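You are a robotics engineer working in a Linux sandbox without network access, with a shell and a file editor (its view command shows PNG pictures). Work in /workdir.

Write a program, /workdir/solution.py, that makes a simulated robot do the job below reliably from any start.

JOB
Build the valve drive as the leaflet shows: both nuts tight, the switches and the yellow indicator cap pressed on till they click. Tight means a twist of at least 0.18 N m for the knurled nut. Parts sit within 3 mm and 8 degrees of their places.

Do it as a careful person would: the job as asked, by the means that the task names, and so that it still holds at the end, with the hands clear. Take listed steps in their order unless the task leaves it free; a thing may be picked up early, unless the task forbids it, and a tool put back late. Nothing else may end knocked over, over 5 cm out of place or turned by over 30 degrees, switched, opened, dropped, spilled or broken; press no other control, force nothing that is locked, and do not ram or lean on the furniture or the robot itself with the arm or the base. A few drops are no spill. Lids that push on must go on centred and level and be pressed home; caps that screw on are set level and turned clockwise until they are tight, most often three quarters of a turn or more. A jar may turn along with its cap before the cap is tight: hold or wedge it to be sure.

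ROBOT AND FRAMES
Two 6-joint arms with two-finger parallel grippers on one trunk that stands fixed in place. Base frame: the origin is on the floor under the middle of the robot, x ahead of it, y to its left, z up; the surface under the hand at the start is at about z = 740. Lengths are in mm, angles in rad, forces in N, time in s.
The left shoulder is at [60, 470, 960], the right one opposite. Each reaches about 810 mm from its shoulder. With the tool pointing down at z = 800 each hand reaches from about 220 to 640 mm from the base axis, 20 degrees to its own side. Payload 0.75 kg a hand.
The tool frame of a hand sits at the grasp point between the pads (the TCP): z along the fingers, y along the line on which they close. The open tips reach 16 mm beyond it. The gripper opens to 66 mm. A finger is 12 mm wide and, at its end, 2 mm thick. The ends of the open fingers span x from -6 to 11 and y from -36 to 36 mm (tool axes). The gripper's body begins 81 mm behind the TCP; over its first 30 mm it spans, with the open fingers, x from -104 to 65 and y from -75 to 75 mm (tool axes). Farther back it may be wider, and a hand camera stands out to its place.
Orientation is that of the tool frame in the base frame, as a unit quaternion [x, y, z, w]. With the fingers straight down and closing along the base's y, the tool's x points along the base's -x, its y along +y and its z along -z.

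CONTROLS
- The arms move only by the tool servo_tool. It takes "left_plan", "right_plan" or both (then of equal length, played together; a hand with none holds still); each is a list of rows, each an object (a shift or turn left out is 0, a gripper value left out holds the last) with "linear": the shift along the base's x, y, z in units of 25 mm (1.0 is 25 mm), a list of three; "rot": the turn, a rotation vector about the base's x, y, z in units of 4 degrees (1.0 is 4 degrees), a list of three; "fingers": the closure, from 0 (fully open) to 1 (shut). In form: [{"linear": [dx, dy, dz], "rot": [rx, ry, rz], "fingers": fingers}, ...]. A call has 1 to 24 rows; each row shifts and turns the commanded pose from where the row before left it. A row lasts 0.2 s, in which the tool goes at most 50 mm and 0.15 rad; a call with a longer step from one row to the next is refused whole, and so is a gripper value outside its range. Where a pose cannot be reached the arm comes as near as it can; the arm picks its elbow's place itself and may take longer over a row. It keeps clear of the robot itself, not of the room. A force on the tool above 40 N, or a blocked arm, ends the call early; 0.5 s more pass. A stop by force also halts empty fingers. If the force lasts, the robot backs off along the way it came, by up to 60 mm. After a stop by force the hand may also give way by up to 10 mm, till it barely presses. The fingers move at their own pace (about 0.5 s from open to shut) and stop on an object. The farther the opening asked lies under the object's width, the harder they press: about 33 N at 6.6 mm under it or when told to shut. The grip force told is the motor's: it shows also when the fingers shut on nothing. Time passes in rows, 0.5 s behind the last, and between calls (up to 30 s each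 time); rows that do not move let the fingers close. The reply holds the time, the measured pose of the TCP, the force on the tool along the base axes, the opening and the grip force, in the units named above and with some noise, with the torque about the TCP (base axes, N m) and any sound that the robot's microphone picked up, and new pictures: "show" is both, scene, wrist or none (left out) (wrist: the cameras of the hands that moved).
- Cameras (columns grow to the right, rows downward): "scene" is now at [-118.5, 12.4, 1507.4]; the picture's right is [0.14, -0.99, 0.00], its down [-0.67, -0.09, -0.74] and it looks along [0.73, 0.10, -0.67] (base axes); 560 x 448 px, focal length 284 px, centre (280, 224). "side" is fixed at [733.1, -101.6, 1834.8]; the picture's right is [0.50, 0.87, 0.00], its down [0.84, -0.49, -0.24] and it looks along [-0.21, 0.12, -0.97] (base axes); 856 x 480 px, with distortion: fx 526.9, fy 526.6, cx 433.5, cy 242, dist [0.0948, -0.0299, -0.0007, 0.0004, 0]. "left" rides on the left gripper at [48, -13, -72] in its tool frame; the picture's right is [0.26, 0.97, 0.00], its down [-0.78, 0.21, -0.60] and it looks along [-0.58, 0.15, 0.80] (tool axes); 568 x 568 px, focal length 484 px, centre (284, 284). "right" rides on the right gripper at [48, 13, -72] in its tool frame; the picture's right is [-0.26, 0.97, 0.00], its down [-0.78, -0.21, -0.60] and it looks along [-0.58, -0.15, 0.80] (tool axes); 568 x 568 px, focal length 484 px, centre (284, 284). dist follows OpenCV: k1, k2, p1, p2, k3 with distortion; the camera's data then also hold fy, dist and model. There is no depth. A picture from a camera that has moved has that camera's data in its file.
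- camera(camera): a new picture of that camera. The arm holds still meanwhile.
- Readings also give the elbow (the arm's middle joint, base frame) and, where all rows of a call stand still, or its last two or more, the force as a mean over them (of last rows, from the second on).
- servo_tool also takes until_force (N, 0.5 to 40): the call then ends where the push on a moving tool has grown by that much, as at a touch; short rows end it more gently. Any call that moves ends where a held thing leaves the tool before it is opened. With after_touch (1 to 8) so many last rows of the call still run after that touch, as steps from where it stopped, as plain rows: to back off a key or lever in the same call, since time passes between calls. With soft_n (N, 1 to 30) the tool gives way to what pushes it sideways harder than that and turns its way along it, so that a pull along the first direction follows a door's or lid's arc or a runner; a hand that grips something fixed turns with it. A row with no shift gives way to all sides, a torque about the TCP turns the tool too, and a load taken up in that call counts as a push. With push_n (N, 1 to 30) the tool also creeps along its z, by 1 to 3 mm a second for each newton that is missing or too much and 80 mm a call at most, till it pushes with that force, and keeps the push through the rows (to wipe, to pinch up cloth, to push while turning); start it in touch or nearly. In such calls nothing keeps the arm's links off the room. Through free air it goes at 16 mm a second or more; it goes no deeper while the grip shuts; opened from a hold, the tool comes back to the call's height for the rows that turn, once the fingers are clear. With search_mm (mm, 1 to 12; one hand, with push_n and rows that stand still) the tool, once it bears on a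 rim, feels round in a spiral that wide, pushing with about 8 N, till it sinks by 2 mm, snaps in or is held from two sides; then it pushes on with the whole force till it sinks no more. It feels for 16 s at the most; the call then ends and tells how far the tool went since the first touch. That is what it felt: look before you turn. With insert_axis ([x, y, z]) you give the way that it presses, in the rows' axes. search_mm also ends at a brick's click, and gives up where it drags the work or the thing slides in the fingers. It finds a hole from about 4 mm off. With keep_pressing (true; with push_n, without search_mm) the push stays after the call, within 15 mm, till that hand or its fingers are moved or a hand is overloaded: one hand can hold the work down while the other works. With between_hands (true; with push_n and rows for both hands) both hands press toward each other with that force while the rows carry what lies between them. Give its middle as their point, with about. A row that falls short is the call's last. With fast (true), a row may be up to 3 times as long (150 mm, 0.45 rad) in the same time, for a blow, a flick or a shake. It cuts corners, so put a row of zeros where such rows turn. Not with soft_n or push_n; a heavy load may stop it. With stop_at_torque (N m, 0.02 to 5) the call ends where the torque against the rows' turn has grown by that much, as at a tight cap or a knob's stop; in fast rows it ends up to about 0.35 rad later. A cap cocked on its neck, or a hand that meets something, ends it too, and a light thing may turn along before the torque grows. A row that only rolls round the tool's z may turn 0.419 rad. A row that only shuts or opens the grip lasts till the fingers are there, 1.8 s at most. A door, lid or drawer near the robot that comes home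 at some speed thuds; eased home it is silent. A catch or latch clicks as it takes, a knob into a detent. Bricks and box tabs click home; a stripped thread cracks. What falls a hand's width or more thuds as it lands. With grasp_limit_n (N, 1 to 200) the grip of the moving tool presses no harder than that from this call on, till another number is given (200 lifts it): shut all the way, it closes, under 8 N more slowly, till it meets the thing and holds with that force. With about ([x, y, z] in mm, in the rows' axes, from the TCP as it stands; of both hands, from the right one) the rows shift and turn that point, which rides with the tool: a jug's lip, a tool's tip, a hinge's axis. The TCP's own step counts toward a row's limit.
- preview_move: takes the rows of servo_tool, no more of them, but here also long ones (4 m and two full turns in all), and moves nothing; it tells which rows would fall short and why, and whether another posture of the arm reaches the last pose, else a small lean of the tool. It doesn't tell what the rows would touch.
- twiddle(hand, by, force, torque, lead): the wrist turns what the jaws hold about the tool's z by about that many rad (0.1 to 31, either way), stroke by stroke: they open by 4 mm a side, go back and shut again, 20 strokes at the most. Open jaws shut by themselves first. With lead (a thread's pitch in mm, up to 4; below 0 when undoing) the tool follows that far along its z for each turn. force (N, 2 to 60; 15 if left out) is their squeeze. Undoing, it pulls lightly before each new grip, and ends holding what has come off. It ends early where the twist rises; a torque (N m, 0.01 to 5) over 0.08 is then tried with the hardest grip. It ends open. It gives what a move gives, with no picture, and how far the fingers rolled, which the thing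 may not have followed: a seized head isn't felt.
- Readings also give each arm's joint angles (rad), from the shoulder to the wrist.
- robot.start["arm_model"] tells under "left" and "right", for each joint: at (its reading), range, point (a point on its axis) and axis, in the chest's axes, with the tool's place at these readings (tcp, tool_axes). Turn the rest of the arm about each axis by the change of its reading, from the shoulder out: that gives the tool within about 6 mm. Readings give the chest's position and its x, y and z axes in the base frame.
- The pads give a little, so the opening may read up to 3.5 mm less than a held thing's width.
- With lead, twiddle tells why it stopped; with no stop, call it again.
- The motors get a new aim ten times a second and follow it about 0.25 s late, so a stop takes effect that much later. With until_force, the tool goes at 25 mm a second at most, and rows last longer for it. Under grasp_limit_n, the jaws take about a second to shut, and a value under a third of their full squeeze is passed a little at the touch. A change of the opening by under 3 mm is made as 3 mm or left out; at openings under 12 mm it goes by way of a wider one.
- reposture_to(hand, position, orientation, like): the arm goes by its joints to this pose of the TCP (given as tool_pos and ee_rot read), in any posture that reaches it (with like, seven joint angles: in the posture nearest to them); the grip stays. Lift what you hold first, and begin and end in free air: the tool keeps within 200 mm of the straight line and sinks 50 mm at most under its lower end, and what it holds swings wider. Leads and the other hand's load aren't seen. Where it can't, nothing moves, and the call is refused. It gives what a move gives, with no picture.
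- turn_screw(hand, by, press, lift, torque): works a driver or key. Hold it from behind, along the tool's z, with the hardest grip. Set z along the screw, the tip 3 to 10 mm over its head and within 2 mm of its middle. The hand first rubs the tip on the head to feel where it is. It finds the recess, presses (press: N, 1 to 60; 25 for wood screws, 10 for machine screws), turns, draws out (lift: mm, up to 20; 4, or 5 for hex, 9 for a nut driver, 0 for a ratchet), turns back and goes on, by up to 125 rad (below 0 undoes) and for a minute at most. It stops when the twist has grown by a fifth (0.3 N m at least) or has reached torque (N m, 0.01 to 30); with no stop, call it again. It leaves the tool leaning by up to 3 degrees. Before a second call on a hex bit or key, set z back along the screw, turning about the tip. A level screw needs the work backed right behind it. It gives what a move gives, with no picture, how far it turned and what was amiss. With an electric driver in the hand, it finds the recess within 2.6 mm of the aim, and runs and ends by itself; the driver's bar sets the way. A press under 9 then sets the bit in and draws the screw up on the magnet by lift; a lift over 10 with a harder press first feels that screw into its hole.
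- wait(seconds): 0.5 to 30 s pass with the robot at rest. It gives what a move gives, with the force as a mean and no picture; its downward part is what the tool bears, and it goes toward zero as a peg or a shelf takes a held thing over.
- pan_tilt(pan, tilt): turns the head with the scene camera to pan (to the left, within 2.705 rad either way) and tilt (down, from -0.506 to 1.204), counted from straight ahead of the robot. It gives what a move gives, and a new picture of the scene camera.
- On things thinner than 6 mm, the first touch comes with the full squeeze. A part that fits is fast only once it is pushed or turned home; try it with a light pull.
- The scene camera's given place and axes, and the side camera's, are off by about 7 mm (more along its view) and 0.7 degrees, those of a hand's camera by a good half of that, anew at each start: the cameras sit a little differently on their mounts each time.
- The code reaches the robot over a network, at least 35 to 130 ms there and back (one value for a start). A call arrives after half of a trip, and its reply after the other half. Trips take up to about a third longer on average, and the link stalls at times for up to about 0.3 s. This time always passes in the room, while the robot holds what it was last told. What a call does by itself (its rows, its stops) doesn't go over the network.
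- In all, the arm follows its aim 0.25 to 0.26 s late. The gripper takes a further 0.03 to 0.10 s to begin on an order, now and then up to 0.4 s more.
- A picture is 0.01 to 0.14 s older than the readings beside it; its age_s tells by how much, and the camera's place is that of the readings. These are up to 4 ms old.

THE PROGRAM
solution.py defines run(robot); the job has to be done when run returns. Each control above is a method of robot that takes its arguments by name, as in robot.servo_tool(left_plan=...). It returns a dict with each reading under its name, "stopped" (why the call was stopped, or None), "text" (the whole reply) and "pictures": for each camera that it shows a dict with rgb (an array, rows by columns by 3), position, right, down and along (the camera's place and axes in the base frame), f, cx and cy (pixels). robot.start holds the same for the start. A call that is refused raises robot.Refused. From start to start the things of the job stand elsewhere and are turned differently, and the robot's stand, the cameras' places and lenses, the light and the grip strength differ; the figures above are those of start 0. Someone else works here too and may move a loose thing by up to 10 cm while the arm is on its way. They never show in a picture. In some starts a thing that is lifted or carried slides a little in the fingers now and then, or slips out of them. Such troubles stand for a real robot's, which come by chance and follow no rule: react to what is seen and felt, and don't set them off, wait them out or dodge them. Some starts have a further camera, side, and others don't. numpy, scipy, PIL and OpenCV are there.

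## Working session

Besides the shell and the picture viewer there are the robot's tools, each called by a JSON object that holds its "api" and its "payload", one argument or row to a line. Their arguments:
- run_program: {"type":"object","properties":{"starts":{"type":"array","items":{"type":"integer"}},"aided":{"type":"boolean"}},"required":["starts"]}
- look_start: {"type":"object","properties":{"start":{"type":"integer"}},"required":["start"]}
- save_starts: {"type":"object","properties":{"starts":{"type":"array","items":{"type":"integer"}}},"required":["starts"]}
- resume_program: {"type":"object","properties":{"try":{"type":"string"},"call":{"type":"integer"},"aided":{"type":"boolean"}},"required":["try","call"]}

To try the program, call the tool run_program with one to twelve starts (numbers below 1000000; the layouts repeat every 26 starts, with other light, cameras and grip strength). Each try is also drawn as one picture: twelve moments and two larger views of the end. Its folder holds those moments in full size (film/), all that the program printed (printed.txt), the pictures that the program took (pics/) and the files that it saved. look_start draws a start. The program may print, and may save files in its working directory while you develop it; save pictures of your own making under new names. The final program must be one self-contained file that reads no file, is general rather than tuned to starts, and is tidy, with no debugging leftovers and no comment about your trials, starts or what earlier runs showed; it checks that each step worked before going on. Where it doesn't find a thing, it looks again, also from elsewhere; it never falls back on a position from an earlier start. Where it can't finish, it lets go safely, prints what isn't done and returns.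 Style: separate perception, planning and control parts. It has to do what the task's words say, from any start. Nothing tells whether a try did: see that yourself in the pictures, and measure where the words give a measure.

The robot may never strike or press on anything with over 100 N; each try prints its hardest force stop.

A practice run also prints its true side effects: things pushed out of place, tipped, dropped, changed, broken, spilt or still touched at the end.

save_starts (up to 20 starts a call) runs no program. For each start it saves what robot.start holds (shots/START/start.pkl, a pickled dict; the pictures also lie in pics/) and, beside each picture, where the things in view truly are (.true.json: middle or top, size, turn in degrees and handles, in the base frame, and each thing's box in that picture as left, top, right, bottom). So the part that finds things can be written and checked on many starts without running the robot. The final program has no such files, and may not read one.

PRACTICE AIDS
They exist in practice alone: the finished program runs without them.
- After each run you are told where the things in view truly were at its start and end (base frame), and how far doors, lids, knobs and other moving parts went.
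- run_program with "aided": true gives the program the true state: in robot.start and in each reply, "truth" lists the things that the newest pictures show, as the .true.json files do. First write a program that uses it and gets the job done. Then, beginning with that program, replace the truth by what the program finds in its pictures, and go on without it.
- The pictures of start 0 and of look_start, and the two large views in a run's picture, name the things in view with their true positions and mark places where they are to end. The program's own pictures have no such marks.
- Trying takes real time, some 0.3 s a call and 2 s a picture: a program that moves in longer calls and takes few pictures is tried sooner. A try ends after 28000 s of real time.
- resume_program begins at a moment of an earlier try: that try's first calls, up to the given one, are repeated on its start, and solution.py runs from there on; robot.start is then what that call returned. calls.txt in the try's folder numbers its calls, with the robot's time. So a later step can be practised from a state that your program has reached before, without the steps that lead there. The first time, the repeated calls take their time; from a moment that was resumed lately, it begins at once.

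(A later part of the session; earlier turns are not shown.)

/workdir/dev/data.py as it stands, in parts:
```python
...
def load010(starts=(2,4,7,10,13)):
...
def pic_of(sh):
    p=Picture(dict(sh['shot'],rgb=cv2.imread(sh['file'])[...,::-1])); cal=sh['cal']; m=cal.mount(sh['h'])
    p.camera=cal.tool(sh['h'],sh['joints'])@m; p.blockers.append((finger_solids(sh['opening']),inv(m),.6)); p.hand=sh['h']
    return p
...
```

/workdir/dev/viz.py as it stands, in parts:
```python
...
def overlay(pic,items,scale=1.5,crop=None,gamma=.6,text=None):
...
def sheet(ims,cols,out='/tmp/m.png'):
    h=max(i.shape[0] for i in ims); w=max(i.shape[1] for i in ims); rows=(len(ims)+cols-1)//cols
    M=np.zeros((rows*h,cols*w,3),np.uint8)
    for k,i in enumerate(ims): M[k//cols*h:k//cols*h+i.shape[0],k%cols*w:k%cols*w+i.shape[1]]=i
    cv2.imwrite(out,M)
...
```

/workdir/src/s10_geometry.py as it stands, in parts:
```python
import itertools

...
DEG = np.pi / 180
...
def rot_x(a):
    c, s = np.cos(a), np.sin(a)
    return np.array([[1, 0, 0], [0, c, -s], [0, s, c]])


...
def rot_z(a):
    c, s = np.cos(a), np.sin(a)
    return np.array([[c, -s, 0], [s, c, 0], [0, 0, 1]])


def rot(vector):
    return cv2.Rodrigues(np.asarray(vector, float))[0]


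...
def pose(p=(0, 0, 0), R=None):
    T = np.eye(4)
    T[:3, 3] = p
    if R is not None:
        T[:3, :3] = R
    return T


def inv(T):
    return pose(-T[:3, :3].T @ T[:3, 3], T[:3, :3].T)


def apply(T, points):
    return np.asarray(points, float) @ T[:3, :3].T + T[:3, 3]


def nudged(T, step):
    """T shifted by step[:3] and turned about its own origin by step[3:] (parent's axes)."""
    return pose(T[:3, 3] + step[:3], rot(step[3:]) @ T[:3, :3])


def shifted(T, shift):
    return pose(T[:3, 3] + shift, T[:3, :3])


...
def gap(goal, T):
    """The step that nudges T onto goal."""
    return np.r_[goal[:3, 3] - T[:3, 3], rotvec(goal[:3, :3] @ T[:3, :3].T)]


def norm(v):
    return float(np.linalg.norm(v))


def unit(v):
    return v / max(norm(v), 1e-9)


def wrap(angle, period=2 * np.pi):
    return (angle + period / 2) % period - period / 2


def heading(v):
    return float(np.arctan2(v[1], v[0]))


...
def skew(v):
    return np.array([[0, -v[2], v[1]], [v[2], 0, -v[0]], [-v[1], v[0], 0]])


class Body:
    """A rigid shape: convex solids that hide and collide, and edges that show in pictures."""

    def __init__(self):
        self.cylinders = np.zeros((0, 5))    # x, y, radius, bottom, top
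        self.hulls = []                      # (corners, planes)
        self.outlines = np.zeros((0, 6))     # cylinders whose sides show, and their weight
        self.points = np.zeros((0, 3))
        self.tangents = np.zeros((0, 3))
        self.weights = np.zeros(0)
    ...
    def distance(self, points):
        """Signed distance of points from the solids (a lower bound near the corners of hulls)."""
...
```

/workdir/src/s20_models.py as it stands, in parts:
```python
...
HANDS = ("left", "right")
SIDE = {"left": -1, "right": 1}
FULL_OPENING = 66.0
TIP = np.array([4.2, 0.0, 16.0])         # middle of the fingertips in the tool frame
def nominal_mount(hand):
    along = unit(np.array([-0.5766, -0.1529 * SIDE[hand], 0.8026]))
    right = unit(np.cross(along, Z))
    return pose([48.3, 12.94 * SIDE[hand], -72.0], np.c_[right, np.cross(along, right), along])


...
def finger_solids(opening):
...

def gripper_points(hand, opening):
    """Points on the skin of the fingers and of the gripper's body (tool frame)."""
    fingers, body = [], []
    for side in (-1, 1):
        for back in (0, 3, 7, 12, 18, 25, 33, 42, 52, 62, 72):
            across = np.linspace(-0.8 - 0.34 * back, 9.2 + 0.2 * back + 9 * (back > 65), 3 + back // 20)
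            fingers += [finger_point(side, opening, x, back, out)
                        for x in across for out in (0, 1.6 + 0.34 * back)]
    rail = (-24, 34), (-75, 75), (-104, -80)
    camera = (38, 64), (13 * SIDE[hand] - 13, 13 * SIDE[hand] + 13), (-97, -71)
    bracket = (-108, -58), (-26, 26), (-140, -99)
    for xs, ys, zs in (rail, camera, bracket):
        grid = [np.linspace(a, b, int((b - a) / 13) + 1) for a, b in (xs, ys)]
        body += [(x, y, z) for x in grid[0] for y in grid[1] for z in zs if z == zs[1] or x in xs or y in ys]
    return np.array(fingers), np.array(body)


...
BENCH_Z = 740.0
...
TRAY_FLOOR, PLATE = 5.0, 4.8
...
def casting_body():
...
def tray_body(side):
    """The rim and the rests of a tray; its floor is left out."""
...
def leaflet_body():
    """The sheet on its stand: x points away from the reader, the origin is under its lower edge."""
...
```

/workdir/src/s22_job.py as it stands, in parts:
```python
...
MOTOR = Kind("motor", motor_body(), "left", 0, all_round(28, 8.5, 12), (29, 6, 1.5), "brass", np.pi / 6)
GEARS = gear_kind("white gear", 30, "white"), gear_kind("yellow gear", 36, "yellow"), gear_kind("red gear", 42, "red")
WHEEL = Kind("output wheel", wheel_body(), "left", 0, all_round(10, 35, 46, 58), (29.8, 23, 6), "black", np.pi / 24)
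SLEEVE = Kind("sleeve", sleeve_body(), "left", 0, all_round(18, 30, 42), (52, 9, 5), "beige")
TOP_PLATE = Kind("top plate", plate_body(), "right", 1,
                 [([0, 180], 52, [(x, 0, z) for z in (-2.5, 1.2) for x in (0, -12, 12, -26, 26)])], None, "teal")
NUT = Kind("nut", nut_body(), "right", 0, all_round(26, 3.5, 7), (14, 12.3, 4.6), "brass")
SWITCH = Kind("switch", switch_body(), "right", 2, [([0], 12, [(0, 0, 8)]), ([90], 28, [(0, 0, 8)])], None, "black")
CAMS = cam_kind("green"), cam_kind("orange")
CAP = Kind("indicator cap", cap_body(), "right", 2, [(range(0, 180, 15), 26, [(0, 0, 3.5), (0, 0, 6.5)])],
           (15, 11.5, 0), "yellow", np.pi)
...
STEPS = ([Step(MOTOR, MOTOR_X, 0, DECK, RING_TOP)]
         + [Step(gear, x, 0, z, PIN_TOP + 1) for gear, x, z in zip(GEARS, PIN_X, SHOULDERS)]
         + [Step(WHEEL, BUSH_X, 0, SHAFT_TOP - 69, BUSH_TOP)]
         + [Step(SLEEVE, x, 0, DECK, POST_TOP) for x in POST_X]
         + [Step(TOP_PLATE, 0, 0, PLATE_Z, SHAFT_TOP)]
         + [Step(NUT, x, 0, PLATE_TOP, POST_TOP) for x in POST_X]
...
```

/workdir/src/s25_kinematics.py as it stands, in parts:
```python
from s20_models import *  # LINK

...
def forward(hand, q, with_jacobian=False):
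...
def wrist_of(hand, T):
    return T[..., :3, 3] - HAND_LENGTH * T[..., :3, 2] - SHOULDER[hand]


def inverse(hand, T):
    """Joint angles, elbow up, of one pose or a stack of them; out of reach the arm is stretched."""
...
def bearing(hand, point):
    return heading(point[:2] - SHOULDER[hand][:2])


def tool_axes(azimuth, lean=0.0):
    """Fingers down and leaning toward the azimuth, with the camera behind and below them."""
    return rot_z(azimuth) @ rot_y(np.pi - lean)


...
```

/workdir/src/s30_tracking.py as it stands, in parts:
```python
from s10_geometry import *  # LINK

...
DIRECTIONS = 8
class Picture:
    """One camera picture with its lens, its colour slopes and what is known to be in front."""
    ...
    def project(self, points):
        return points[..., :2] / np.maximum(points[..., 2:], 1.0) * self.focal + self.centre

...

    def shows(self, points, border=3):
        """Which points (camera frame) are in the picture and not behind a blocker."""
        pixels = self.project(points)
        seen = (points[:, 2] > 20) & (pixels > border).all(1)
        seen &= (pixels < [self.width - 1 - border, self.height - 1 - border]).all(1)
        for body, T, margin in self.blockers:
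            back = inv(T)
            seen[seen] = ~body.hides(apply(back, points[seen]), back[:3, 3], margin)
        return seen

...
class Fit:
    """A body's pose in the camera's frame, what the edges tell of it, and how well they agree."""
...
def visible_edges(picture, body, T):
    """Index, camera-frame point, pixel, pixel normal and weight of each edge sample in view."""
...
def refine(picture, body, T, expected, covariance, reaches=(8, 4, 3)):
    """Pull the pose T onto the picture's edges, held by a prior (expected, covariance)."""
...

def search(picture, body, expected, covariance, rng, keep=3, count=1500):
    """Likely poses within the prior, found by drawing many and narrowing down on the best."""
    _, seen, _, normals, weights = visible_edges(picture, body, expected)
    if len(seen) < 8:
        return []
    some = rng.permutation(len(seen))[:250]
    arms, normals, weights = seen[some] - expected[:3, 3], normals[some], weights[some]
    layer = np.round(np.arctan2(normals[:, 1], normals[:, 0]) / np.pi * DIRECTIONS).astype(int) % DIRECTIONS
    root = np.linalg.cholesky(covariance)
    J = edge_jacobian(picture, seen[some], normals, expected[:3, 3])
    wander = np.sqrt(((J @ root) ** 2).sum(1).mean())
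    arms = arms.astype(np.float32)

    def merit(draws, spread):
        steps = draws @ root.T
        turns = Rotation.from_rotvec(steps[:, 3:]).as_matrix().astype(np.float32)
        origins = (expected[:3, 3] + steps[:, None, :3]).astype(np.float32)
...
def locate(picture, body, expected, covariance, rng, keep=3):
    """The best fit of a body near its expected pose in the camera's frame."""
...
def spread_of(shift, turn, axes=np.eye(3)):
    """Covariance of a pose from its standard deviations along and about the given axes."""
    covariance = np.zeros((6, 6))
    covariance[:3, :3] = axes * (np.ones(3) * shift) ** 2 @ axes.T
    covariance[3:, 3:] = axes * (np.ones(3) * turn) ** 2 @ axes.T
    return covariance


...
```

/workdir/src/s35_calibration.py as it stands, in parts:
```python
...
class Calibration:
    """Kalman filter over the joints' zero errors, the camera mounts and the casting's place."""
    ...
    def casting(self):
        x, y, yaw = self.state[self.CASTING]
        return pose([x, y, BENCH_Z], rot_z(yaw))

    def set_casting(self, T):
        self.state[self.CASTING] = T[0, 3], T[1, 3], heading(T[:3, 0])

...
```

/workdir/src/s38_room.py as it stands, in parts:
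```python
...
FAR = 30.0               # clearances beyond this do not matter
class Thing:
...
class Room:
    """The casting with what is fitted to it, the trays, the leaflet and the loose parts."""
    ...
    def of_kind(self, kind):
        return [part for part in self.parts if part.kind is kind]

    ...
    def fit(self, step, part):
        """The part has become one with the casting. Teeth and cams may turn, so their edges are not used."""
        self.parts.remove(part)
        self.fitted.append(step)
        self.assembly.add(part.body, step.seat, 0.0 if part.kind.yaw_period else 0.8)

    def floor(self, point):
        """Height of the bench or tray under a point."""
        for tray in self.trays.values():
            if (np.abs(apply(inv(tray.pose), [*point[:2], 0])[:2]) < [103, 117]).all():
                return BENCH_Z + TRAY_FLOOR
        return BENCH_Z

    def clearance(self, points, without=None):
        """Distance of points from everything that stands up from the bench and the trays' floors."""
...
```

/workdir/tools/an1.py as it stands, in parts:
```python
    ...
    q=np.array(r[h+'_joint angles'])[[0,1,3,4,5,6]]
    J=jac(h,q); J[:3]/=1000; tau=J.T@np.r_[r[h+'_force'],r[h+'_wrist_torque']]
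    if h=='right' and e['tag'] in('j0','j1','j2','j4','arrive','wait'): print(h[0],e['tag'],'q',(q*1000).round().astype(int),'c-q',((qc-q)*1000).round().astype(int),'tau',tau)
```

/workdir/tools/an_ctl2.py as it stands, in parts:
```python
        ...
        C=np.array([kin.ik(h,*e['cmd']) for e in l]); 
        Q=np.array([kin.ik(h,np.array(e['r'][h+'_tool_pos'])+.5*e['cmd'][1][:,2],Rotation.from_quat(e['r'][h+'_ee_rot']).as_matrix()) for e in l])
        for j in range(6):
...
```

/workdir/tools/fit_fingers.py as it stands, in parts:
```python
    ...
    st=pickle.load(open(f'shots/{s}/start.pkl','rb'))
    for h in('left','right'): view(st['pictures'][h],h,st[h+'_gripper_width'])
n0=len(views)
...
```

```bash
cd /workdir; cat > src/s45_planning.py <<'E'
from s38_room import *  # LINK

# =====================================================================================
# Planning: grasps, chains of regrasps, routes and viewpoints
# =====================================================================================

PICK_GAP, RELEASE_GAP = 4.5, 3.0         # between a finger and the part
LOOK_BACK = 42.0                         # from a grasp to the pose that looks at it


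class Grasps:
    """All grasps of a kind of part: tool poses in its frame, by grasp and by symmetric copy."""

    def __init__(self, kind):
        count = kind.copies or 36
        copies = np.array([pose(R=rot_z(2 * np.pi * i / count)) for i in range(count)])
        leans = range(-100, 101, 5) if kind is SWITCH else range(-32, 57, 4)
        _, body_points = gripper_points("left", 0)
        rows = []
        for azimuths, width, points in kind.holds:
            for azimuth, lean, (rank, point) in itertools.product(azimuths, leans, enumerate(points)):
                R = tool_axes(azimuth * DEG, lean * DEG)
                T = pose(point + 5 * abs(np.sin(lean * DEG)) * Z - R @ TIP, R)
                if kind.body.distance(apply(T, body_points)).min() > 8:
                    rows.append((copies @ T, width, (lean / 35) ** 2 + 0.5 * rank))
        self.poses, self.widths, self.costs = map(np.array, zip(*rows))


grasps_of = functools.lru_cache(None)(Grasps)


def backed_off(tools, distance=LOOK_BACK):
    """Tool poses moved away from a part, half upward and half backward."""
    way = Z - tools[..., :3, 2]
    tools = tools.copy()
    tools[..., :3, 3] += distance * way / np.maximum(np.linalg.norm(way, axis=-1, keepdims=True), 1e-6)
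    return tools


def spread_out(tools, points):
    return points @ np.swapaxes(tools[..., :3, :3], -1, -2) + tools[..., None, :3, 3]


class Transfer:
    """One hand takes the part with a grasp and sets it down, on its seat or on the bench."""

    def __init__(self, hand, width, grasp, goal, seated):
        self.hand, self.width, self.grasp, self.goal, self.seated = hand, width, grasp, goal, seated


class Planner:
    def __init__(self, room):
        self.room = room

    def strain(self, hand, tools):
        return strain(hand, tools, self.room.calibration.offsets(hand))

    def crowding(self, hand, tools, width, finger_gap, without):
        """Cost of how near the gripper comes to other things at each of these poses, shut and opened."""
        fingers = np.vstack([gripper_points(hand, width + 2 * gap)[0][:60] for gap in (0, finger_gap)]
                            + [gripper_points(hand, width + 2 * finger_gap)[0][60:]])
        by_fingers = self.room.clearance(spread_out(tools, fingers), without).min(-1)
        by_body = self.room.clearance(spread_out(tools, gripper_points(hand, width)[1]), without).min(-1)
        cost = (np.maximum(5 - by_fingers, 0) / 2.2) ** 2 + (np.maximum(18 - by_body, 0) / 7) ** 2
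        return np.where((by_fingers > 0.6) & (by_body > 6), cost, np.inf)

    def efforts(self, hand, part, T, finger_gap=None):
        """Cost of each grasp on the part at pose T; without a finger gap, other things are ignored."""
        grasps = grasps_of(part.kind)
        tools = T @ grasps.poses
        cost = self.strain(hand, tools) + 0.3 * self.strain(hand, backed_off(tools))
        lowest = spread_out(tools, np.array([(64, 0, -71), (-108, 0, -99), (34, 75, -80), (34, -75, -80)]))
        lowest = lowest[..., 2].min(-1) - BENCH_Z - TRAY_FLOOR
        tips = spread_out(tools, TIP + np.array([(-5, 0, 0), (5, 0, 0)]))[..., 2].min(-1)
        cost += (np.maximum(20 - lowest, 0) / 8) ** 2
        cost[(lowest < 7) | (tips < self.room.floor(T[:3, 3]) + 0.5) | (tools[..., 2, 2] > -0.45)] = np.inf
        if finger_gap is not None:
            for width in np.unique(grasps.widths):
                chosen = np.isfinite(cost) & (grasps.widths == width)[:, None]
                cost[chosen] += self.crowding(hand, tools[chosen], width, finger_gap, part)
        return cost

    def resting_poses(self, part, spots=12):
        """Poses in which the part could be set down, on free places among the trays and the casting."""
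        room, kind = self.room, part.kind
        known = [*room.trays.values(), Thing(room.assembly, room.calibration.casting())]
        outline = ConvexHull(np.vstack([apply(thing.pose, thing.corners)[:, :2] for thing in known]))
        grid = np.array(list(itertools.product(*(np.arange(a, b, 14) for a, b in
                                                 zip(outline.min_bound, outline.max_bound)))))
        grid = grid[(grid @ outline.equations[:, :2].T + outline.equations[:, 2]).max(1) < -6]
        free = room.clearance(np.stack([np.c_[grid, np.full(len(grid), BENCH_Z + z)] for z in (7, 20, 35)]), part).min(0)
        reach = np.array([np.linalg.norm(grid - SHOULDER[hand][:2], axis=1) for hand in HANDS])
        merit = free - np.maximum(reach.max(0) - 600, 0) / 10 - np.maximum(reach.min(0) - 480, 0) / 10
        merit[free < min(kind.radius + 7, FAR)] = -np.inf
        faces = [np.eye(4)] + [pose([0, 8, 6], rot_x(np.pi / 2))] * (kind is SWITCH)
        yaws = np.arange(0, 2 * np.pi, np.pi / 6) if kind.copies else [0.0]
        footprint = np.vstack([part.corners, kind.body.points])
        poses = []
        for _ in range(spots):
            best = np.argmax(merit)
            if not np.isfinite(merit[best]):
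                break
            spot = np.r_[grid[best], room.floor(grid[best])]
            merit[np.linalg.norm(grid - spot[:2], axis=1) < 60] = -np.inf
            candidates = np.array([pose(spot, rot_z(yaw)) @ face for yaw in yaws for face in faces])
            points = spread_out(candidates, footprint)
            on_bench = (points[..., :2] @ outline.equations[:, :2].T + outline.equations[:, 2]).max((1, 2)) < 20
            poses += list(candidates[on_bench & (room.clearance(points, part).min(-1) > 7)])
        return poses

    def transfer(self, part, seat, hands=HANDS, direct=True):
        """The first move of the cheapest chain that brings the part to its seat, or None."""
        poses, exact = [part.pose, seat], {}
        best = self._chain(part, poses, hands, exact, direct)
        if best is None or best[0] > 2 * REGRASP:
            poses += self.resting_poses(part)
            best = self._chain(part, poses, hands, exact, direct)
        if best is None:
            return None
        _, (_, there, hand, index) = best
        grasps = grasps_of(part.kind)
        take, leave = (grasps.poses[index, np.argmin(exact[i, hand][index])] for i in (0, there))
        return Transfer(hand, grasps.widths[index], take, poses[there] @ leave @ inv(take), there == 1)

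    def _chain(self, part, poses, hands, exact, direct):
        """Cheapest way of up to three moves from pose 0 to pose 1; collisions are tested only as needed."""
        costs = grasps_of(part.kind).costs
        table = np.array([[(exact[i, hand] if (i, hand) in exact else self.efforts(hand, part, T)).min(1)
                           for hand in hands] for i, T in enumerate(poses)], np.float32) + costs.astype(np.float32) / 2
        table[1] += costs / 2
        table = table.reshape(len(poses), -1)
        moves = np.array([(table + row).min(1) for row in table]) + REGRASP
        while True:
            np.fill_diagonal(moves, np.inf)
            moves[0, 1] = moves[0, 1] if direct else np.inf
            onward = np.minimum(moves[:, 1], (moves + moves[:, 1]).min(1))
            onward[:2] = np.inf, 0
            first = int(np.argmin(moves[0] + onward))
            total = moves[0, first] + onward[first]
            if not np.isfinite(total):
                return None
            chain = [0, first]
            if first != 1:
                chain += [1] if moves[first, 1] <= onward[first] else [int(np.argmin(moves[first] + moves[:, 1])), 1]
            legs = [(a, b, *divmod(int(np.argmin(table[a] + table[b])), len(costs))) for a, b in zip(chain, chain[1:])]
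            untested = {(i, h) for a, b, h, _ in legs for i in (a, b) if (i, hands[h]) not in exact}
            if not untested:
                a, b, h, index = legs[0]
                return total, (a, b, hands[h], index)
            for i, h in untested:
                exact[i, hands[h]] = self.efforts(hands[h], part, poses[i], RELEASE_GAP if i == 1 else PICK_GAP)
                table[i, h * len(costs):(h + 1) * len(costs)] = exact[i, hands[h]].min(1) + costs / (1 + (i != 1))
                moves[i] = moves[:, i] = (table + table[i]).min(1) + REGRASP

    def viewpoint(self, hand, target, distance, lean=-10 * DEG, turn=0.0, lowest=BENCH_Z + 90):
        """A free tool pose whose camera sees the target past the fingertips, as near as may be to the wish."""
        mount = nominal_mount(hand)[:3, 3]
        aim = mount + distance * unit(np.array([-0.41, -mount[1] / 110, 0.91]))
        wishes = sorted(itertools.product(range(9), (0, -1, 1, -2, 2, -3, 3)), key=lambda w: w[0] + 1.3 * abs(w[1]))
        axes = [tool_axes(bearing(hand, target) + turn + 0.3 * b, lean + 0.13 * a) for a, b in wishes]
        tools = np.array([pose(target - R @ aim, R) for R in axes])
        points = np.vstack(gripper_points(hand, FULL_OPENING))
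        for T in tools[self.strain(hand, tools) < 0.8]:
            skin = apply(T, points)
            if skin[:, 2].min() > lowest and self.room.clearance(skin).min() > 20:
                return T
        return None

    def route(self, hand, start, goal, points, without=None):
        """Joint angles of a way on which these points of the tool pass over everything, or None."""
        offsets = self.room.calibration.offsets(hand)

        def lowest_clearance(a, b):
            count = int(np.abs(b - a).max() / 0.03) + 2
            skin = spread_out(np.array([forward(hand, q + offsets) for q in np.linspace(a, b, count)]), points)
            return np.minimum(self.room.clearance(skin, without), skin[..., 2] - BENCH_Z - TRAY_FLOOR).min(1)

        def raised(q, height):
            T = forward(hand, q + offsets)
            wrist = wrist_of(hand, T)
            lift = (height - apply(T, TIP)[2]) / norm(wrist[:2])
            return inverse(hand, shifted(T, rot(unit(np.cross(wrist, Z)) * lift) @ wrist - wrist)) - offsets
        straight = lowest_clearance(start, goal)
        if straight.min() >= min(22, straight[0] - 1, straight[-1] - 1) and np.median(straight) >= 22:
            return [goal]
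        top = max(apply(forward(hand, q + offsets), TIP)[2] for q in (start, goal))
        for lift in (0, 20, 40, 65, 95, 130, 170):
            a, b = raised(start, top + lift), raised(goal, top + lift)
            if lowest_clearance(a, b).min() >= 22:
                return [a, b, goal]
        return None
E
sed -i 's/^LOOK_BACK = .*/&\nREGRASP = 3.0                            # cost of one more move, in units of strain/' src/s45_planning.py
sed -i 's/^import itertools/import functools\nimport itertools/' src/s10_geometry.py
sed -i 's/^def gripper_points/@functools.lru_cache(64)\ndef gripper_points/' src/s20_models.py
cat > tools/plan_test.py <<'E'
import sys,time; sys.path.insert(0,'/workdir/src'); sys.path.insert(0,'/workdir/tools')
from s45_planning import *
import json,glob
def things(s):
    th={}
    for f in glob.glob(f'/workdir/shots/{s}/pics/*.true.json'):
        for t in json.load(open(f))['things']: th[(t['name'],tuple(t['centre']))]=t
    return list(th.values())
NAMES={'drive motor':MOTOR,'small gear':GEARS[0],'medium gear':GEARS[1],'large gear':GEARS[2],'output wheel':WHEEL,'top plate':TOP_PLATE,'spacer sleeve':SLEEVE,'knurled nut':NUT,'limit switch':SWITCH,'indicator cap':CAP}
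def room_of(s):
    cal=Calibration(); room=Room(cal); cams=list(CAMS); rng=np.random.default_rng(s)
    for t in things(s):
        if 'casting' in t['name']: cal.set_casting(pose(t['centre'],rot_z(t['yaw']*DEG))); room.casting_found=True; continue
        k=NAMES.get(t['name']) or cams.pop(); R=rot_z(t['yaw']*DEG)
        if k is SWITCH and t['tilt']>45: R=R@rot_x(np.pi/2)
        room.parts.append(Thing(k.body,pose(np.array(t['centre'])-R[:,2]*t['size'][2]/2,R),k))
    c=cal.casting()[:3,3]
    for side in HANDS: room.trays[side]=Thing(tray_body(side),pose([c[0],c[1]-SIDE[side]*280,740]))
    room.leaflet=Thing(leaflet_body(),pose([c[0]+175,c[1]+30,740]))
    return room
if __name__=='__main__':
  for s in map(int,sys.argv[1:] or range(26)):
    room=room_of(s); room.trays_=room.trays; P=Planner(room); out=[]; t0=time.time()
    for step in STEPS:
        L=room.of_kind(step.kind)
        if not L: out.append('?'); continue
        part=L[0]; seat=room.calibration.casting()@step.seat; o=''
        for k in range(4):
            trays=room.trays
            if k==0:   # made-up trays may cut through parts
                part.pose=shifted(part.pose,Z*5*(room.floor(part.pose[:3,3])>742 and apply(part.pose,part.corners)[:,2].min()<743))
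            tr=P.transfer(part,seat)
            if tr is None: o+='X'; break
            T=tr.goal@tr.grasp; o+='%s%d'%(tr.hand[0].upper(),round(np.degrees(np.arcsin(np.clip(-T[2,0],-1,1))))); part.pose=tr.goal
            if tr.seated: break
        out.append(o); room.fit(step,part)
    print(s,'%.0fs'%(time.time()-t0),' '.join(out),flush=True)
E
timeout 550 python3 tools/plan_test.py
```

```text
0 3s L8 L8 L12 L16 L20 L0 L32 R-20 R-4 R36 R-45 R-40 R28 R32 R28
1 3s L16 L12 L8 L4 L0 L24 L0 R40 R44 R12 R55 R50 R-28 R-28 R20
2 8s L0 L0 L0 L0 L-4 L0 L0 X R12 L-28 R-40 R50L0 L20 L32 R0L0
3 6s L0 L0 L4 L12 L16 L0 L28 X R0L12 R28 R50 R15L-45 R0L20 R32 R32
4 3s L28 L-28 L28 L32 L36 L16 L48 X R12 R52 R20R-40R30 R50L-30 R40 R44 R36
5 7s L0 L4 L12 L16 L24 L0 L36 X R24 L40 R60 R55 R0L28 R-4L24 R44
6 7s L52 L44 L36 L28 L20 L0R32 L8 X R32 R28 R50L30 R30R-40R25 R28L32 R-32 R28
7 7s L0R28 L0R24 L44 L36 L32 L0R36 L24 X R36 R4 R20L-50 R20R-40 R8R12 R8 R8
8 11s L12 L8 L0 L0 L0 L20 L0 X L28 R40 R-60 X R8L0 R8L0 R32L0
9 9s L0 L0 L0 L0 L0 L0 L8 X L16 R32 R10L-40 R50L5 L20 L0 R16L4
10 6s L-4 L8 L8 L12 L16 L0 L-28 R28 R12L0 R4 R10L-45 R25 R16 R16 R16
11 15s L0 L0 L0 L0 L4 L0 L12 X R12 R0L12 R-35 R50L0 R0L-4 R44 R0L4
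12 13s L0 L0 L0 L0 L4 L0 L16 X L16 R0L16 R50 R55 R12L4 R12L16 R12L8
13 9s L20 L16 L12 L8 L0 L28 L0 X L28 R16L12 R50L10 R35L-45 R16L12 R32L4 R24L12
14 8s L4 L8 L16 L20 L24 L0 L40 X R36 R12L36 R50L25 R-10L-45 R12L28 R16L28 R12L28
15 4s L0R36 L32 L32 L32 L32 L36 L28 R24 R48 R0 R-30L-45 R55R15 R12 R12 R12
16 12s L16 L12 L8 L0 L4 L28 L0 X L44 L20 R60 R55 R12L0 R8L0 R8L0
17 4s L4 L12 L16 L20 L28 L0 L40 X R12 R36 R-60 X R28 R40 R28
18 11s L-28 L28 L32 L36 L40 L20 L52 R40 R16 R36L48 R50R-40 R0L-40 R40L40 R36L40 R48
19 13s L16 L16 L12 L16 L16 L12 L20 X R4 R16L20 R55R30 R-15L-40 R-16L20 R40 R40
20 4s L28 L-28 L20 L16 L8 L36 L0 R-16 R24 R0 R-20 R-45 R-8 X R12
21 12s L4 L0 L0 L0 L0 L12 L0 X R24L12 L36 R15L-40 R50L0 R12L-4 R12L0 R12L0
22 5s L0R8 L28 L32 L32 L36 L24 L44 R16 R-16 R36 R55 R-45 R0R28 R28 R28
23 9s L0 L0 L0 X L0 L0 L12 R-12L24 R24 L32 X R50L-5 R36 R0L16 R40
24 7s L-20R0 L12R0 R36 L12R0 R32 L0R12 L44 R0 R12 R0 X R5R-45 R-4 R-4 R0
25 7s L0 L0 L0 L0 L0 L0 L0 X L36 L36 R55L20 R-5L-45 R4L12 R40L0 R4L12
```

```bash
cd /workdir; cat > src/s50_arm.py <<'E'
from s45_planning import *  # LINK

# =====================================================================================
# Control: one arm, moved in spite of its friction and sag
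# =====================================================================================


class Setback(Exception):
    """A step did not go as planned and has to be taken up anew."""


class Arm:
    """Turns true poses into servo rows, and learns how far each joint lags its command."""

    FRICTION = np.array([1.8, 13.0, 6.5, 2.0, 2.0, 1.5]) * 1e-3      # lag of a moving joint
    SAG = np.array([0.0, -19.0, -7.0, 0.0, -3.0, 0.0]) * 1e-3        # command minus angle, without friction

    def __init__(self, robot, hand, planner):
        self.robot, self.hand, self.planner = robot, hand, planner
        self.room, self.calibration = planner.room, planner.room.calibration
        self.sag = self.SAG.copy()
        self.held, self.in_hand = None, None       # a part, and its pose in the tool frame
        self.take(robot.start)
        self.command, self.synced = forward(hand, self.joints), False

    def take(self, reply):
        hand = self.hand
        reading = pose(reply[hand + "_tool_pos"], Rotation.from_quat(reply[hand + "_ee_rot"]).as_matrix())
        self.joints = inverse(hand, reading)
        self.opening = float(reply[hand + "_gripper_width"])
        self.force = np.array(reply[hand + "_force"], float)
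        self.torque = np.array(reply[hand + "_wrist_torque"], float)
        self.stopped, self.text = reply["stopped"], reply["text"]
        if self.stopped:
            self.command, self.synced = reading, False

    @property
    def tool(self):
        return self.calibration.tool(self.hand, self.joints)

    def joints_for(self, T):
        return inverse(self.hand, T) - self.calibration.offsets(self.hand)

    def sync(self):
        """Make the command known again after the robot has changed it. Only in free air."""
        goal = forward(self.hand, self.joints + self.SAG)
        try:
            self.take(self.robot.reposture_to(
                hand=self.hand, position=goal[:3, 3].tolist(),
                orientation=Rotation.from_matrix(goal[:3, :3]).as_quat().tolist(),
                like=np.insert(self.joints, 2, 0.0).tolist()))
        except self.robot.Refused:
            return
        if not self.stopped:
            self.command, self.sag, self.synced = goal, self.SAG.copy(), True

    def play(self, commands, opening=None, **options):
        """Send one row for each commanded pose; False if the robot stopped early."""
        for first in range(0, len(commands), 24):
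            rows = []
            for command in commands[first:first + 24]:
                step = gap(command, self.command)
                rows.append({"linear": (step[:3] / 25).tolist(), "rot": (step[3:] / (4 * DEG)).tolist()})
                self.command = command
            if opening is not None and first == 0:
                rows[0]["fingers"] = float(np.clip(1 - opening / FULL_OPENING, 0, 1))
            self.take(self.robot.servo_tool(**{self.hand + "_plan": rows}, **options))
            if self.stopped:
                return False
        return True

    def grip(self, opening, **options):
        return self.play([self.command], opening, **options)

    def spaced(self, joint_path, stride):
        """Commanded poses along a path of commanded joint angles, at most a stride apart."""
        fine = [self.command]
        joint_path = [inverse(self.hand, self.command)] + list(joint_path)
        for a, b in zip(joint_path, joint_path[1:]):
            count = int(np.abs(b - a).max() / 0.02) + 1
            fine += [forward(self.hand, a + (b - a) * (i + 1) / count) for i in range(count)]
        steps = np.array([gap(b, a) for a, b in zip(fine, fine[1:])])
        way = np.r_[0, np.cumsum(np.maximum(np.linalg.norm(steps[:, :3], axis=1) / stride,
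                                            np.linalg.norm(steps[:, 3:], axis=1) / 0.14) + 1e-9)]
        commands = []
        for mark in np.linspace(0, way[-1], int(way[-1]) + 2)[1:]:
            i = min(np.searchsorted(way, mark) - 1, len(steps) - 1)
            commands.append(nudged(fine[i], steps[i] * (mark - way[i]) / (way[i + 1] - way[i])))
        return commands

    def led(self, joint_path):
        """The commands that take the joints along the path, each led by its lag; and how each moved last."""
        lead = inverse(self.hand, self.command) - self.joints
        lead = np.clip(lead, self.sag - self.FRICTION - 0.004, self.sag + self.FRICTION + 0.004)
        reached, commands, sense = self.joints.copy(), [], np.zeros(6)
        for joints in joint_path:
            sense = np.where(np.abs(joints - reached) > 1e-3, np.sign(joints - reached), sense)
            moving = (np.abs(joints - reached) > 1e-3) | ((joints - reached) * sense > 0)
            reached = np.where(moving, joints, reached)
            commands.append(reached + np.where(sense != 0, self.sag + sense * self.FRICTION, lead))
        return commands, sense

    def follow(self, joint_path, stride=45.0, opening=None, learn=0.7, **options):
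        """Move through joint angles, learning the sag from the error at the end (in free air only)."""
        before = self.joints
        commands, sense = self.led(joint_path)
        if not self.play(self.spaced(commands, stride), opening, **options):
            return False
        lead = inverse(self.hand, self.command) - self.joints
        short = sense * (joint_path[-1] - self.joints) > 0
        slid = short | (sense * (self.joints - before) > 2e-3) | ((sense != 0) & (len(joint_path) > 1))
        surprise = np.where(slid, lead - sense * self.FRICTION - self.sag, 0)
        surprise[1] *= 1.0 if sense[1] > 0 else 0.3
        self.sag = self.sag + learn * np.clip(surprise, -0.03, 0.03)
        return True

    def straight(self, goal, start=None):
        """Joint angles along the straight way to a pose."""
        start = self.tool if start is None else start
        step = gap(goal, start)
        count = int(max(norm(step[:3]) / 8, norm(step[3:]) / 0.08)) + 1
        return [self.joints_for(nudged(start, step * (i + 1) / count)) for i in range(count)]

    def move(self, goal, stride=25.0, opening=None, **options):
        return self.follow(self.straight(goal), stride, opening, **options)

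    def skin(self, opening):
        """Points on the gripper and on what it holds (tool frame)."""
        points = list(gripper_points(self.hand, round(opening)))
        if self.held:
            points.append(apply(self.in_hand, np.vstack([self.held.corners, self.held.body.points[::3]])))
        return np.vstack(points)

    def travel(self, goal, opening=None):
        """Go to a pose over everything that is in the way."""
        if not self.synced:
            self.sync()
        skin = self.skin(max(self.opening, opening or 0))
        path = self.planner.route(self.hand, self.joints, self.joints_for(goal), skin, self.held)
        if path is None:
            raise Setback("no free way for the %s hand" % self.hand)
        if not self.follow(path, opening=opening):
            raise Setback("the %s hand was stopped on its way" % self.hand)

    def settle(self, goal, point=TIP, side=0.7, height=1.5, turn=1.0 * DEG, tries=4):
        """Bring a point of the tool onto its place under goal, by the joints that stick least."""
        scale = 1 / np.array([side, side, height, turn, turn, turn])
        for attempt in range(tries + 1):
            T, J = forward(self.hand, self.joints + self.calibration.offsets(self.hand), True)
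            J[:3] -= skew(T[:3, :3] @ point) @ J[3:]
            error = np.r_[apply(goal, point) - apply(T, point), gap(goal, T)[3:]] * scale
            if max(norm(error[:2]), abs(error[2]), norm(error[3:])) < 1:
                return True
            if attempt == tries:
                return False
            lead = inverse(self.hand, self.command) - self.joints - self.sag
            options = []
            for used in ([0, 3, 4, 5], [0, 2, 3, 4, 5], [0, 1, 3, 4, 5], [0, 1, 2, 3, 4, 5]):
                A = J[:, used] * scale[:, None]
                change = np.zeros(6)
                change[used] = np.linalg.solve(A.T @ A + np.eye(len(used)) / 0.05 ** 2, A.T @ error)
                reversals = (change * lead < 0) @ [0, 0.9, 0.35, 0, 0, 0]
                options.append((norm(error - (J @ change) * scale) + reversals + 0.1 * len(used), change))
            if not self.follow([self.joints + min(options, key=lambda option: option[0])[1]], learn=0.45):
                return False

    def picture(self):
        """A new picture of this hand's camera, placed by the calibration."""
        picture = Picture(self.robot.camera(camera=self.hand)["pictures"][self.hand])
        self.joints = inverse(self.hand, picture.reading @ inv(nominal_mount(self.hand)))
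        picture.hand, picture.joints = self.hand, self.joints
        self.calibration.drift(self.hand, self.joints)
        mount = self.calibration.mount(self.hand)
        picture.camera = self.tool @ mount
        picture.blockers.append((finger_solids(self.opening), inv(mount), 0.6))
        return picture
E
cat >> src/s30_tracking.py <<'E'


def sweep(picture, body, centre, ranges, pitch, yaws, spread, keep=3):
    """The poses on a grid on the bench (room frame) at which the body's edges match best."""
    steps = np.array(list(itertools.product(*(np.arange(-r, r + 1, pitch) for r in ranges), [0])), np.float32)
    to_camera, ridges, found = inv(picture.camera), picture.ridges(spread), []
    shifts = (steps @ to_camera[:3, :3].T).astype(np.float32)
    for yaw in yaws:
        T = pose([centre[0], centre[1], BENCH_Z], rot_z(yaw))
        _, seen, _, normals, weights = (a[::max(1, len(a) // 120)] for a in visible_edges(picture, body, to_camera @ T))
        if len(seen) < 20:
            continue
        pixels = picture.project(seen.astype(np.float32) + shifts[:, None]) + 0.5
        u = np.clip(pixels[..., 0], 0, picture.width - 1).astype(int)
        v = np.clip(pixels[..., 1], 0, picture.height - 1).astype(int)
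        merits = ridges[direction_layers(normals), v, u] @ weights / weights.sum()
        found += [(merits[i], shifted(T, steps[i])) for i in np.argsort(-merits)[:3]]
    poses = []
    for _, T in sorted(found, key=lambda item: -item[0]):
        if len(poses) < keep and all(norm(gap(T, other) * [1, 1, 1, 0, 0, 100]) > 20 for other in poses):
            poses.append(T)
    return poses
E
python3 - <<'E'
s=open('/workdir/src/s30_tracking.py').read()
s=s.replace("from s10_geometry import *  # LINK","from s20_models import *  # LINK")
s=s.replace("    layer = np.round(np.arctan2(normals[:, 1], normals[:, 0]) / np.pi * DIRECTIONS).astype(int) % DIRECTIONS\n","    layer = direction_layers(normals)\n")
s=s.replace("def search(picture","def direction_layers(normals):\n    return np.round(np.arctan2(normals[:, 1], normals[:, 0]) / np.pi * DIRECTIONS).astype(int) % DIRECTIONS\n\n\ndef search(picture")
s=s.replace('''    def shows(self''','''    def on_level(self, pixels, z):
        """Where the rays through these pixels meet a level plane of the room."""
        rays = self.rays(pixels) @ self.camera[:3, :3].T
        return self.camera[:3, 3] + rays * (z - self.camera[2, 3]) / np.minimum(rays[..., 2:], -0.05)

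    def spread(self, shift, turn):
        """Covariance in the camera's axes from standard deviations in the room's."""
        return spread_of(shift, turn, self.camera[:3, :3].T)

    def shows(self''')
open('/workdir/src/s30_tracking.py','w').write(s)
E
cat > src/s40_finding.py <<'E'
from s38_room import *  # LINK

# =====================================================================================
# Perception: finding the furniture of the job
# =====================================================================================


def trays_in_overview(picture):
    """Rough poses of the two blue trays in the scene camera's picture, by side."""
    grid = np.stack(np.meshgrid(np.arange(picture.width), np.arange(picture.height)), -1)
    points = picture.on_level(grid, BENCH_Z + 7)
    ahead = (np.abs(points[..., 0] - 540) < 330) & (np.abs(points[..., 1]) < 750)
    blueness = np.median(picture.colour[ahead & (np.abs(points[..., 0] - 560) < 120)], 0) - picture.colour
    blue = (ahead & (blueness[..., 2] + 0.5 * blueness[..., 1] > 0.2)).astype(np.uint8)
    count, labels, stats, _ = cv2.connectedComponentsWithStats(cv2.morphologyEx(blue, cv2.MORPH_CLOSE, np.ones((3, 3))))
    trays = []
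    for label in 1 + np.argsort(-stats[1:, cv2.CC_STAT_AREA])[:2]:
        centre, sides, angle = cv2.minAreaRect(points[labels == label][:, :2].astype(np.float32))
        if min(sides) > 120:
            trays.append(pose([*centre, BENCH_Z], rot_z(wrap(angle * DEG, np.pi / 2))))
    return dict(zip(HANDS, sorted(trays, key=lambda T: -T[1, 3]))) if len(trays) == 2 else {}


def leaflet_in_overview(picture, casting):
    """The leaflet's pose, corrected by where the same picture puts the casting."""
    yaw = heading(casting[:3, 0])
    seen = sweep(picture, casting_body(), casting[:3, 3], (54, 54), 3, [yaw], 2, 1)
    drift = casting[:3, 3] - seen[0][:3, 3] if seen else np.zeros(3)
    body, fits = leaflet_body(), []
    spread = picture.spread([8, 8, 4], np.array([1, 2, 2]) * DEG)
    for T in sweep(picture, body, casting[:3, 3] + [210, 0, 0], (140, 230), 7, np.arange(-30, 31, 2.5) * DEG, 2):
        expected = inv(picture.camera) @ T
        fits.append(refine(picture, body, expected, expected, spread, (4, 3)))
    best = max(fits, key=lambda fit: fit.agreement, default=None)
    return shifted(picture.camera @ best.pose, drift) if best and best.agreement > 0.55 else None


def casting_in(picture, centre, rng):
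    """The best fit of the bare casting within 130 mm of a point."""
    body, spread, fits = casting_body(), picture.spread([7, 7, 9], 2.5 * DEG), []
    for T in sweep(picture, body, centre, (130, 130), 6.5, np.arange(0, 180, 4) * DEG, 6):
        for turn in (0, np.pi):
            fits.append(locate(picture, body, inv(picture.camera) @ T @ pose(R=rot_z(turn)), spread, rng, 2))
    return max(fits, key=lambda fit: fit.agreement * min(fit.support, 250), default=Fit(None))
E
sed -i 's/from s38_room import/from s40_finding import/' src/s45_planning.py
cat > /tmp/a.py <<'E'
import sys,json; sys.path.insert(0,'dev'); sys.path.insert(0,'tools')
from data import *
from plan_test import things
rng=np.random.default_rng(0); ims=[]
for s in range(0,26,2):
    st=pickle.load(open(f'shots/{s}/start.pkl','rb')); p=Picture(st['pictures']['scene']); t0=time.time()
    c=[t for t in things(s) if 'casting' in t['name']][0]; C=pose(c['centre'][:2]+[740],rot_z(c['yaw']*DEG))
    tr=trays_in_overview(p); L=leaflet_in_overview(p,C)
    print(s,[(T[:2,3]-C[:2,3],round(heading(T[:3,0])/DEG)) for T in list(tr.values())+([L] if L is not None else [])],'%.1f'%(time.time()-t0))
    ims.append(overlay(p,[(tray_body(k),inv(p.camera)@T) for k,T in tr.items()]+([(leaflet_body(),inv(p.camera)@L)] if L is not None else []),1,(110,50,450,330)))
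sheet(ims[:10],5)
for sh in load010():
    if sh['tag']=='cast' and sh['n'] in(12,13) :
        p=pic_of(sh); p.camera=p.reading; t0=time.time(); C=sh['cal'].casting(); f=casting_in(p,C[:3,3]+rng.uniform(-60,60,3),rng); print('%.2f %d'%(f.agreement,f.support),gap(p.camera@f.pose,C)*[1,1,1,57,57,57],'%.1f'%(time.time()-t0))
E
python3 /tmp/a.py
```

```text
0 [(array([ 18.3, 307. ]), 0), (array([  24.3, -245.3]), 0), (array([205.2,  88.7]), 7)] 0.4
2 [(array([  6.3, 271.6]), 0), (array([   1.9, -289.7]), 0), (array([206. ,  31.7]), -2)] 0.4
4 [(array([ 17.8, 237.6]), 0), (array([  36.5, -301.8]), 0), (array([199.1,  50.4]), 2)] 0.4
6 [(array([  7.6, 285.7]), 0), (array([  12.1, -290. ]), 0), (array([239.1,  59.4]), -15)] 0.4
8 [(array([  0.5, 264.6]), 1), (array([   4.9, -287.7]), 0), (array([237.2,  42.3]), -2)] 0.4
10 [(array([ 32.2, 276.8]), 0), (array([  11. , -281.8]), -1), (array([263.8,  -5.9]), 0)] 0.4
12 [(array([ 39. , 265.9]), 0), (array([  31.6, -297.7]), -1), (array([264.3, -99.6]), 6)] 0.4
14 [(array([-24.6, 257. ]), 15), (array([   4.1, -297.3]), 1), (array([222.3,  -2.8]), 2)] 0.4
16 [(array([-14.8, 267.4]), 13), (array([ -14.6, -262.4]), 0), (array([184.8, -54.6]), -6)] 0.4
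18 [(array([ -0.8, 242.2]), 0), (array([  -8.6, -323.2]), -1), (array([213.9, -45.9]), -8)] 0.4
20 [(array([ 65.1, 357.5]), -4), (array([  61.5, -240.1]), 0), (array([305.6, -57.3]), 20)] 0.4
22 [(array([ 37.8, 280.1]), 12), (array([  50.8, -251.7]), 0), (array([242.5,  91.4]), 4)] 0.4
24 [(array([-26.4, 331.9]), 1), (array([ -18.4, -223.7]), 1), (array([196.1,  45.8]), 15)] 0.4
0.88 543 [ 16.  -11.5   0.4   1.4  -2.3  -6.2] 1.1
0.83 497 [ -1.9 -18.1   9.8  -0.6  -2.3  -4.9] 1.1
0.87 517 [-3.7 -4.8  0.4 -1.  -0.5  1.4] 1.0
0.83 524 [-8.  17.3 -0.8  1.4  1.6  1.5] 1.1
0.82 518 [-3.5 15.5  0.5  2.5 -0.  -2.6] 1.0
```

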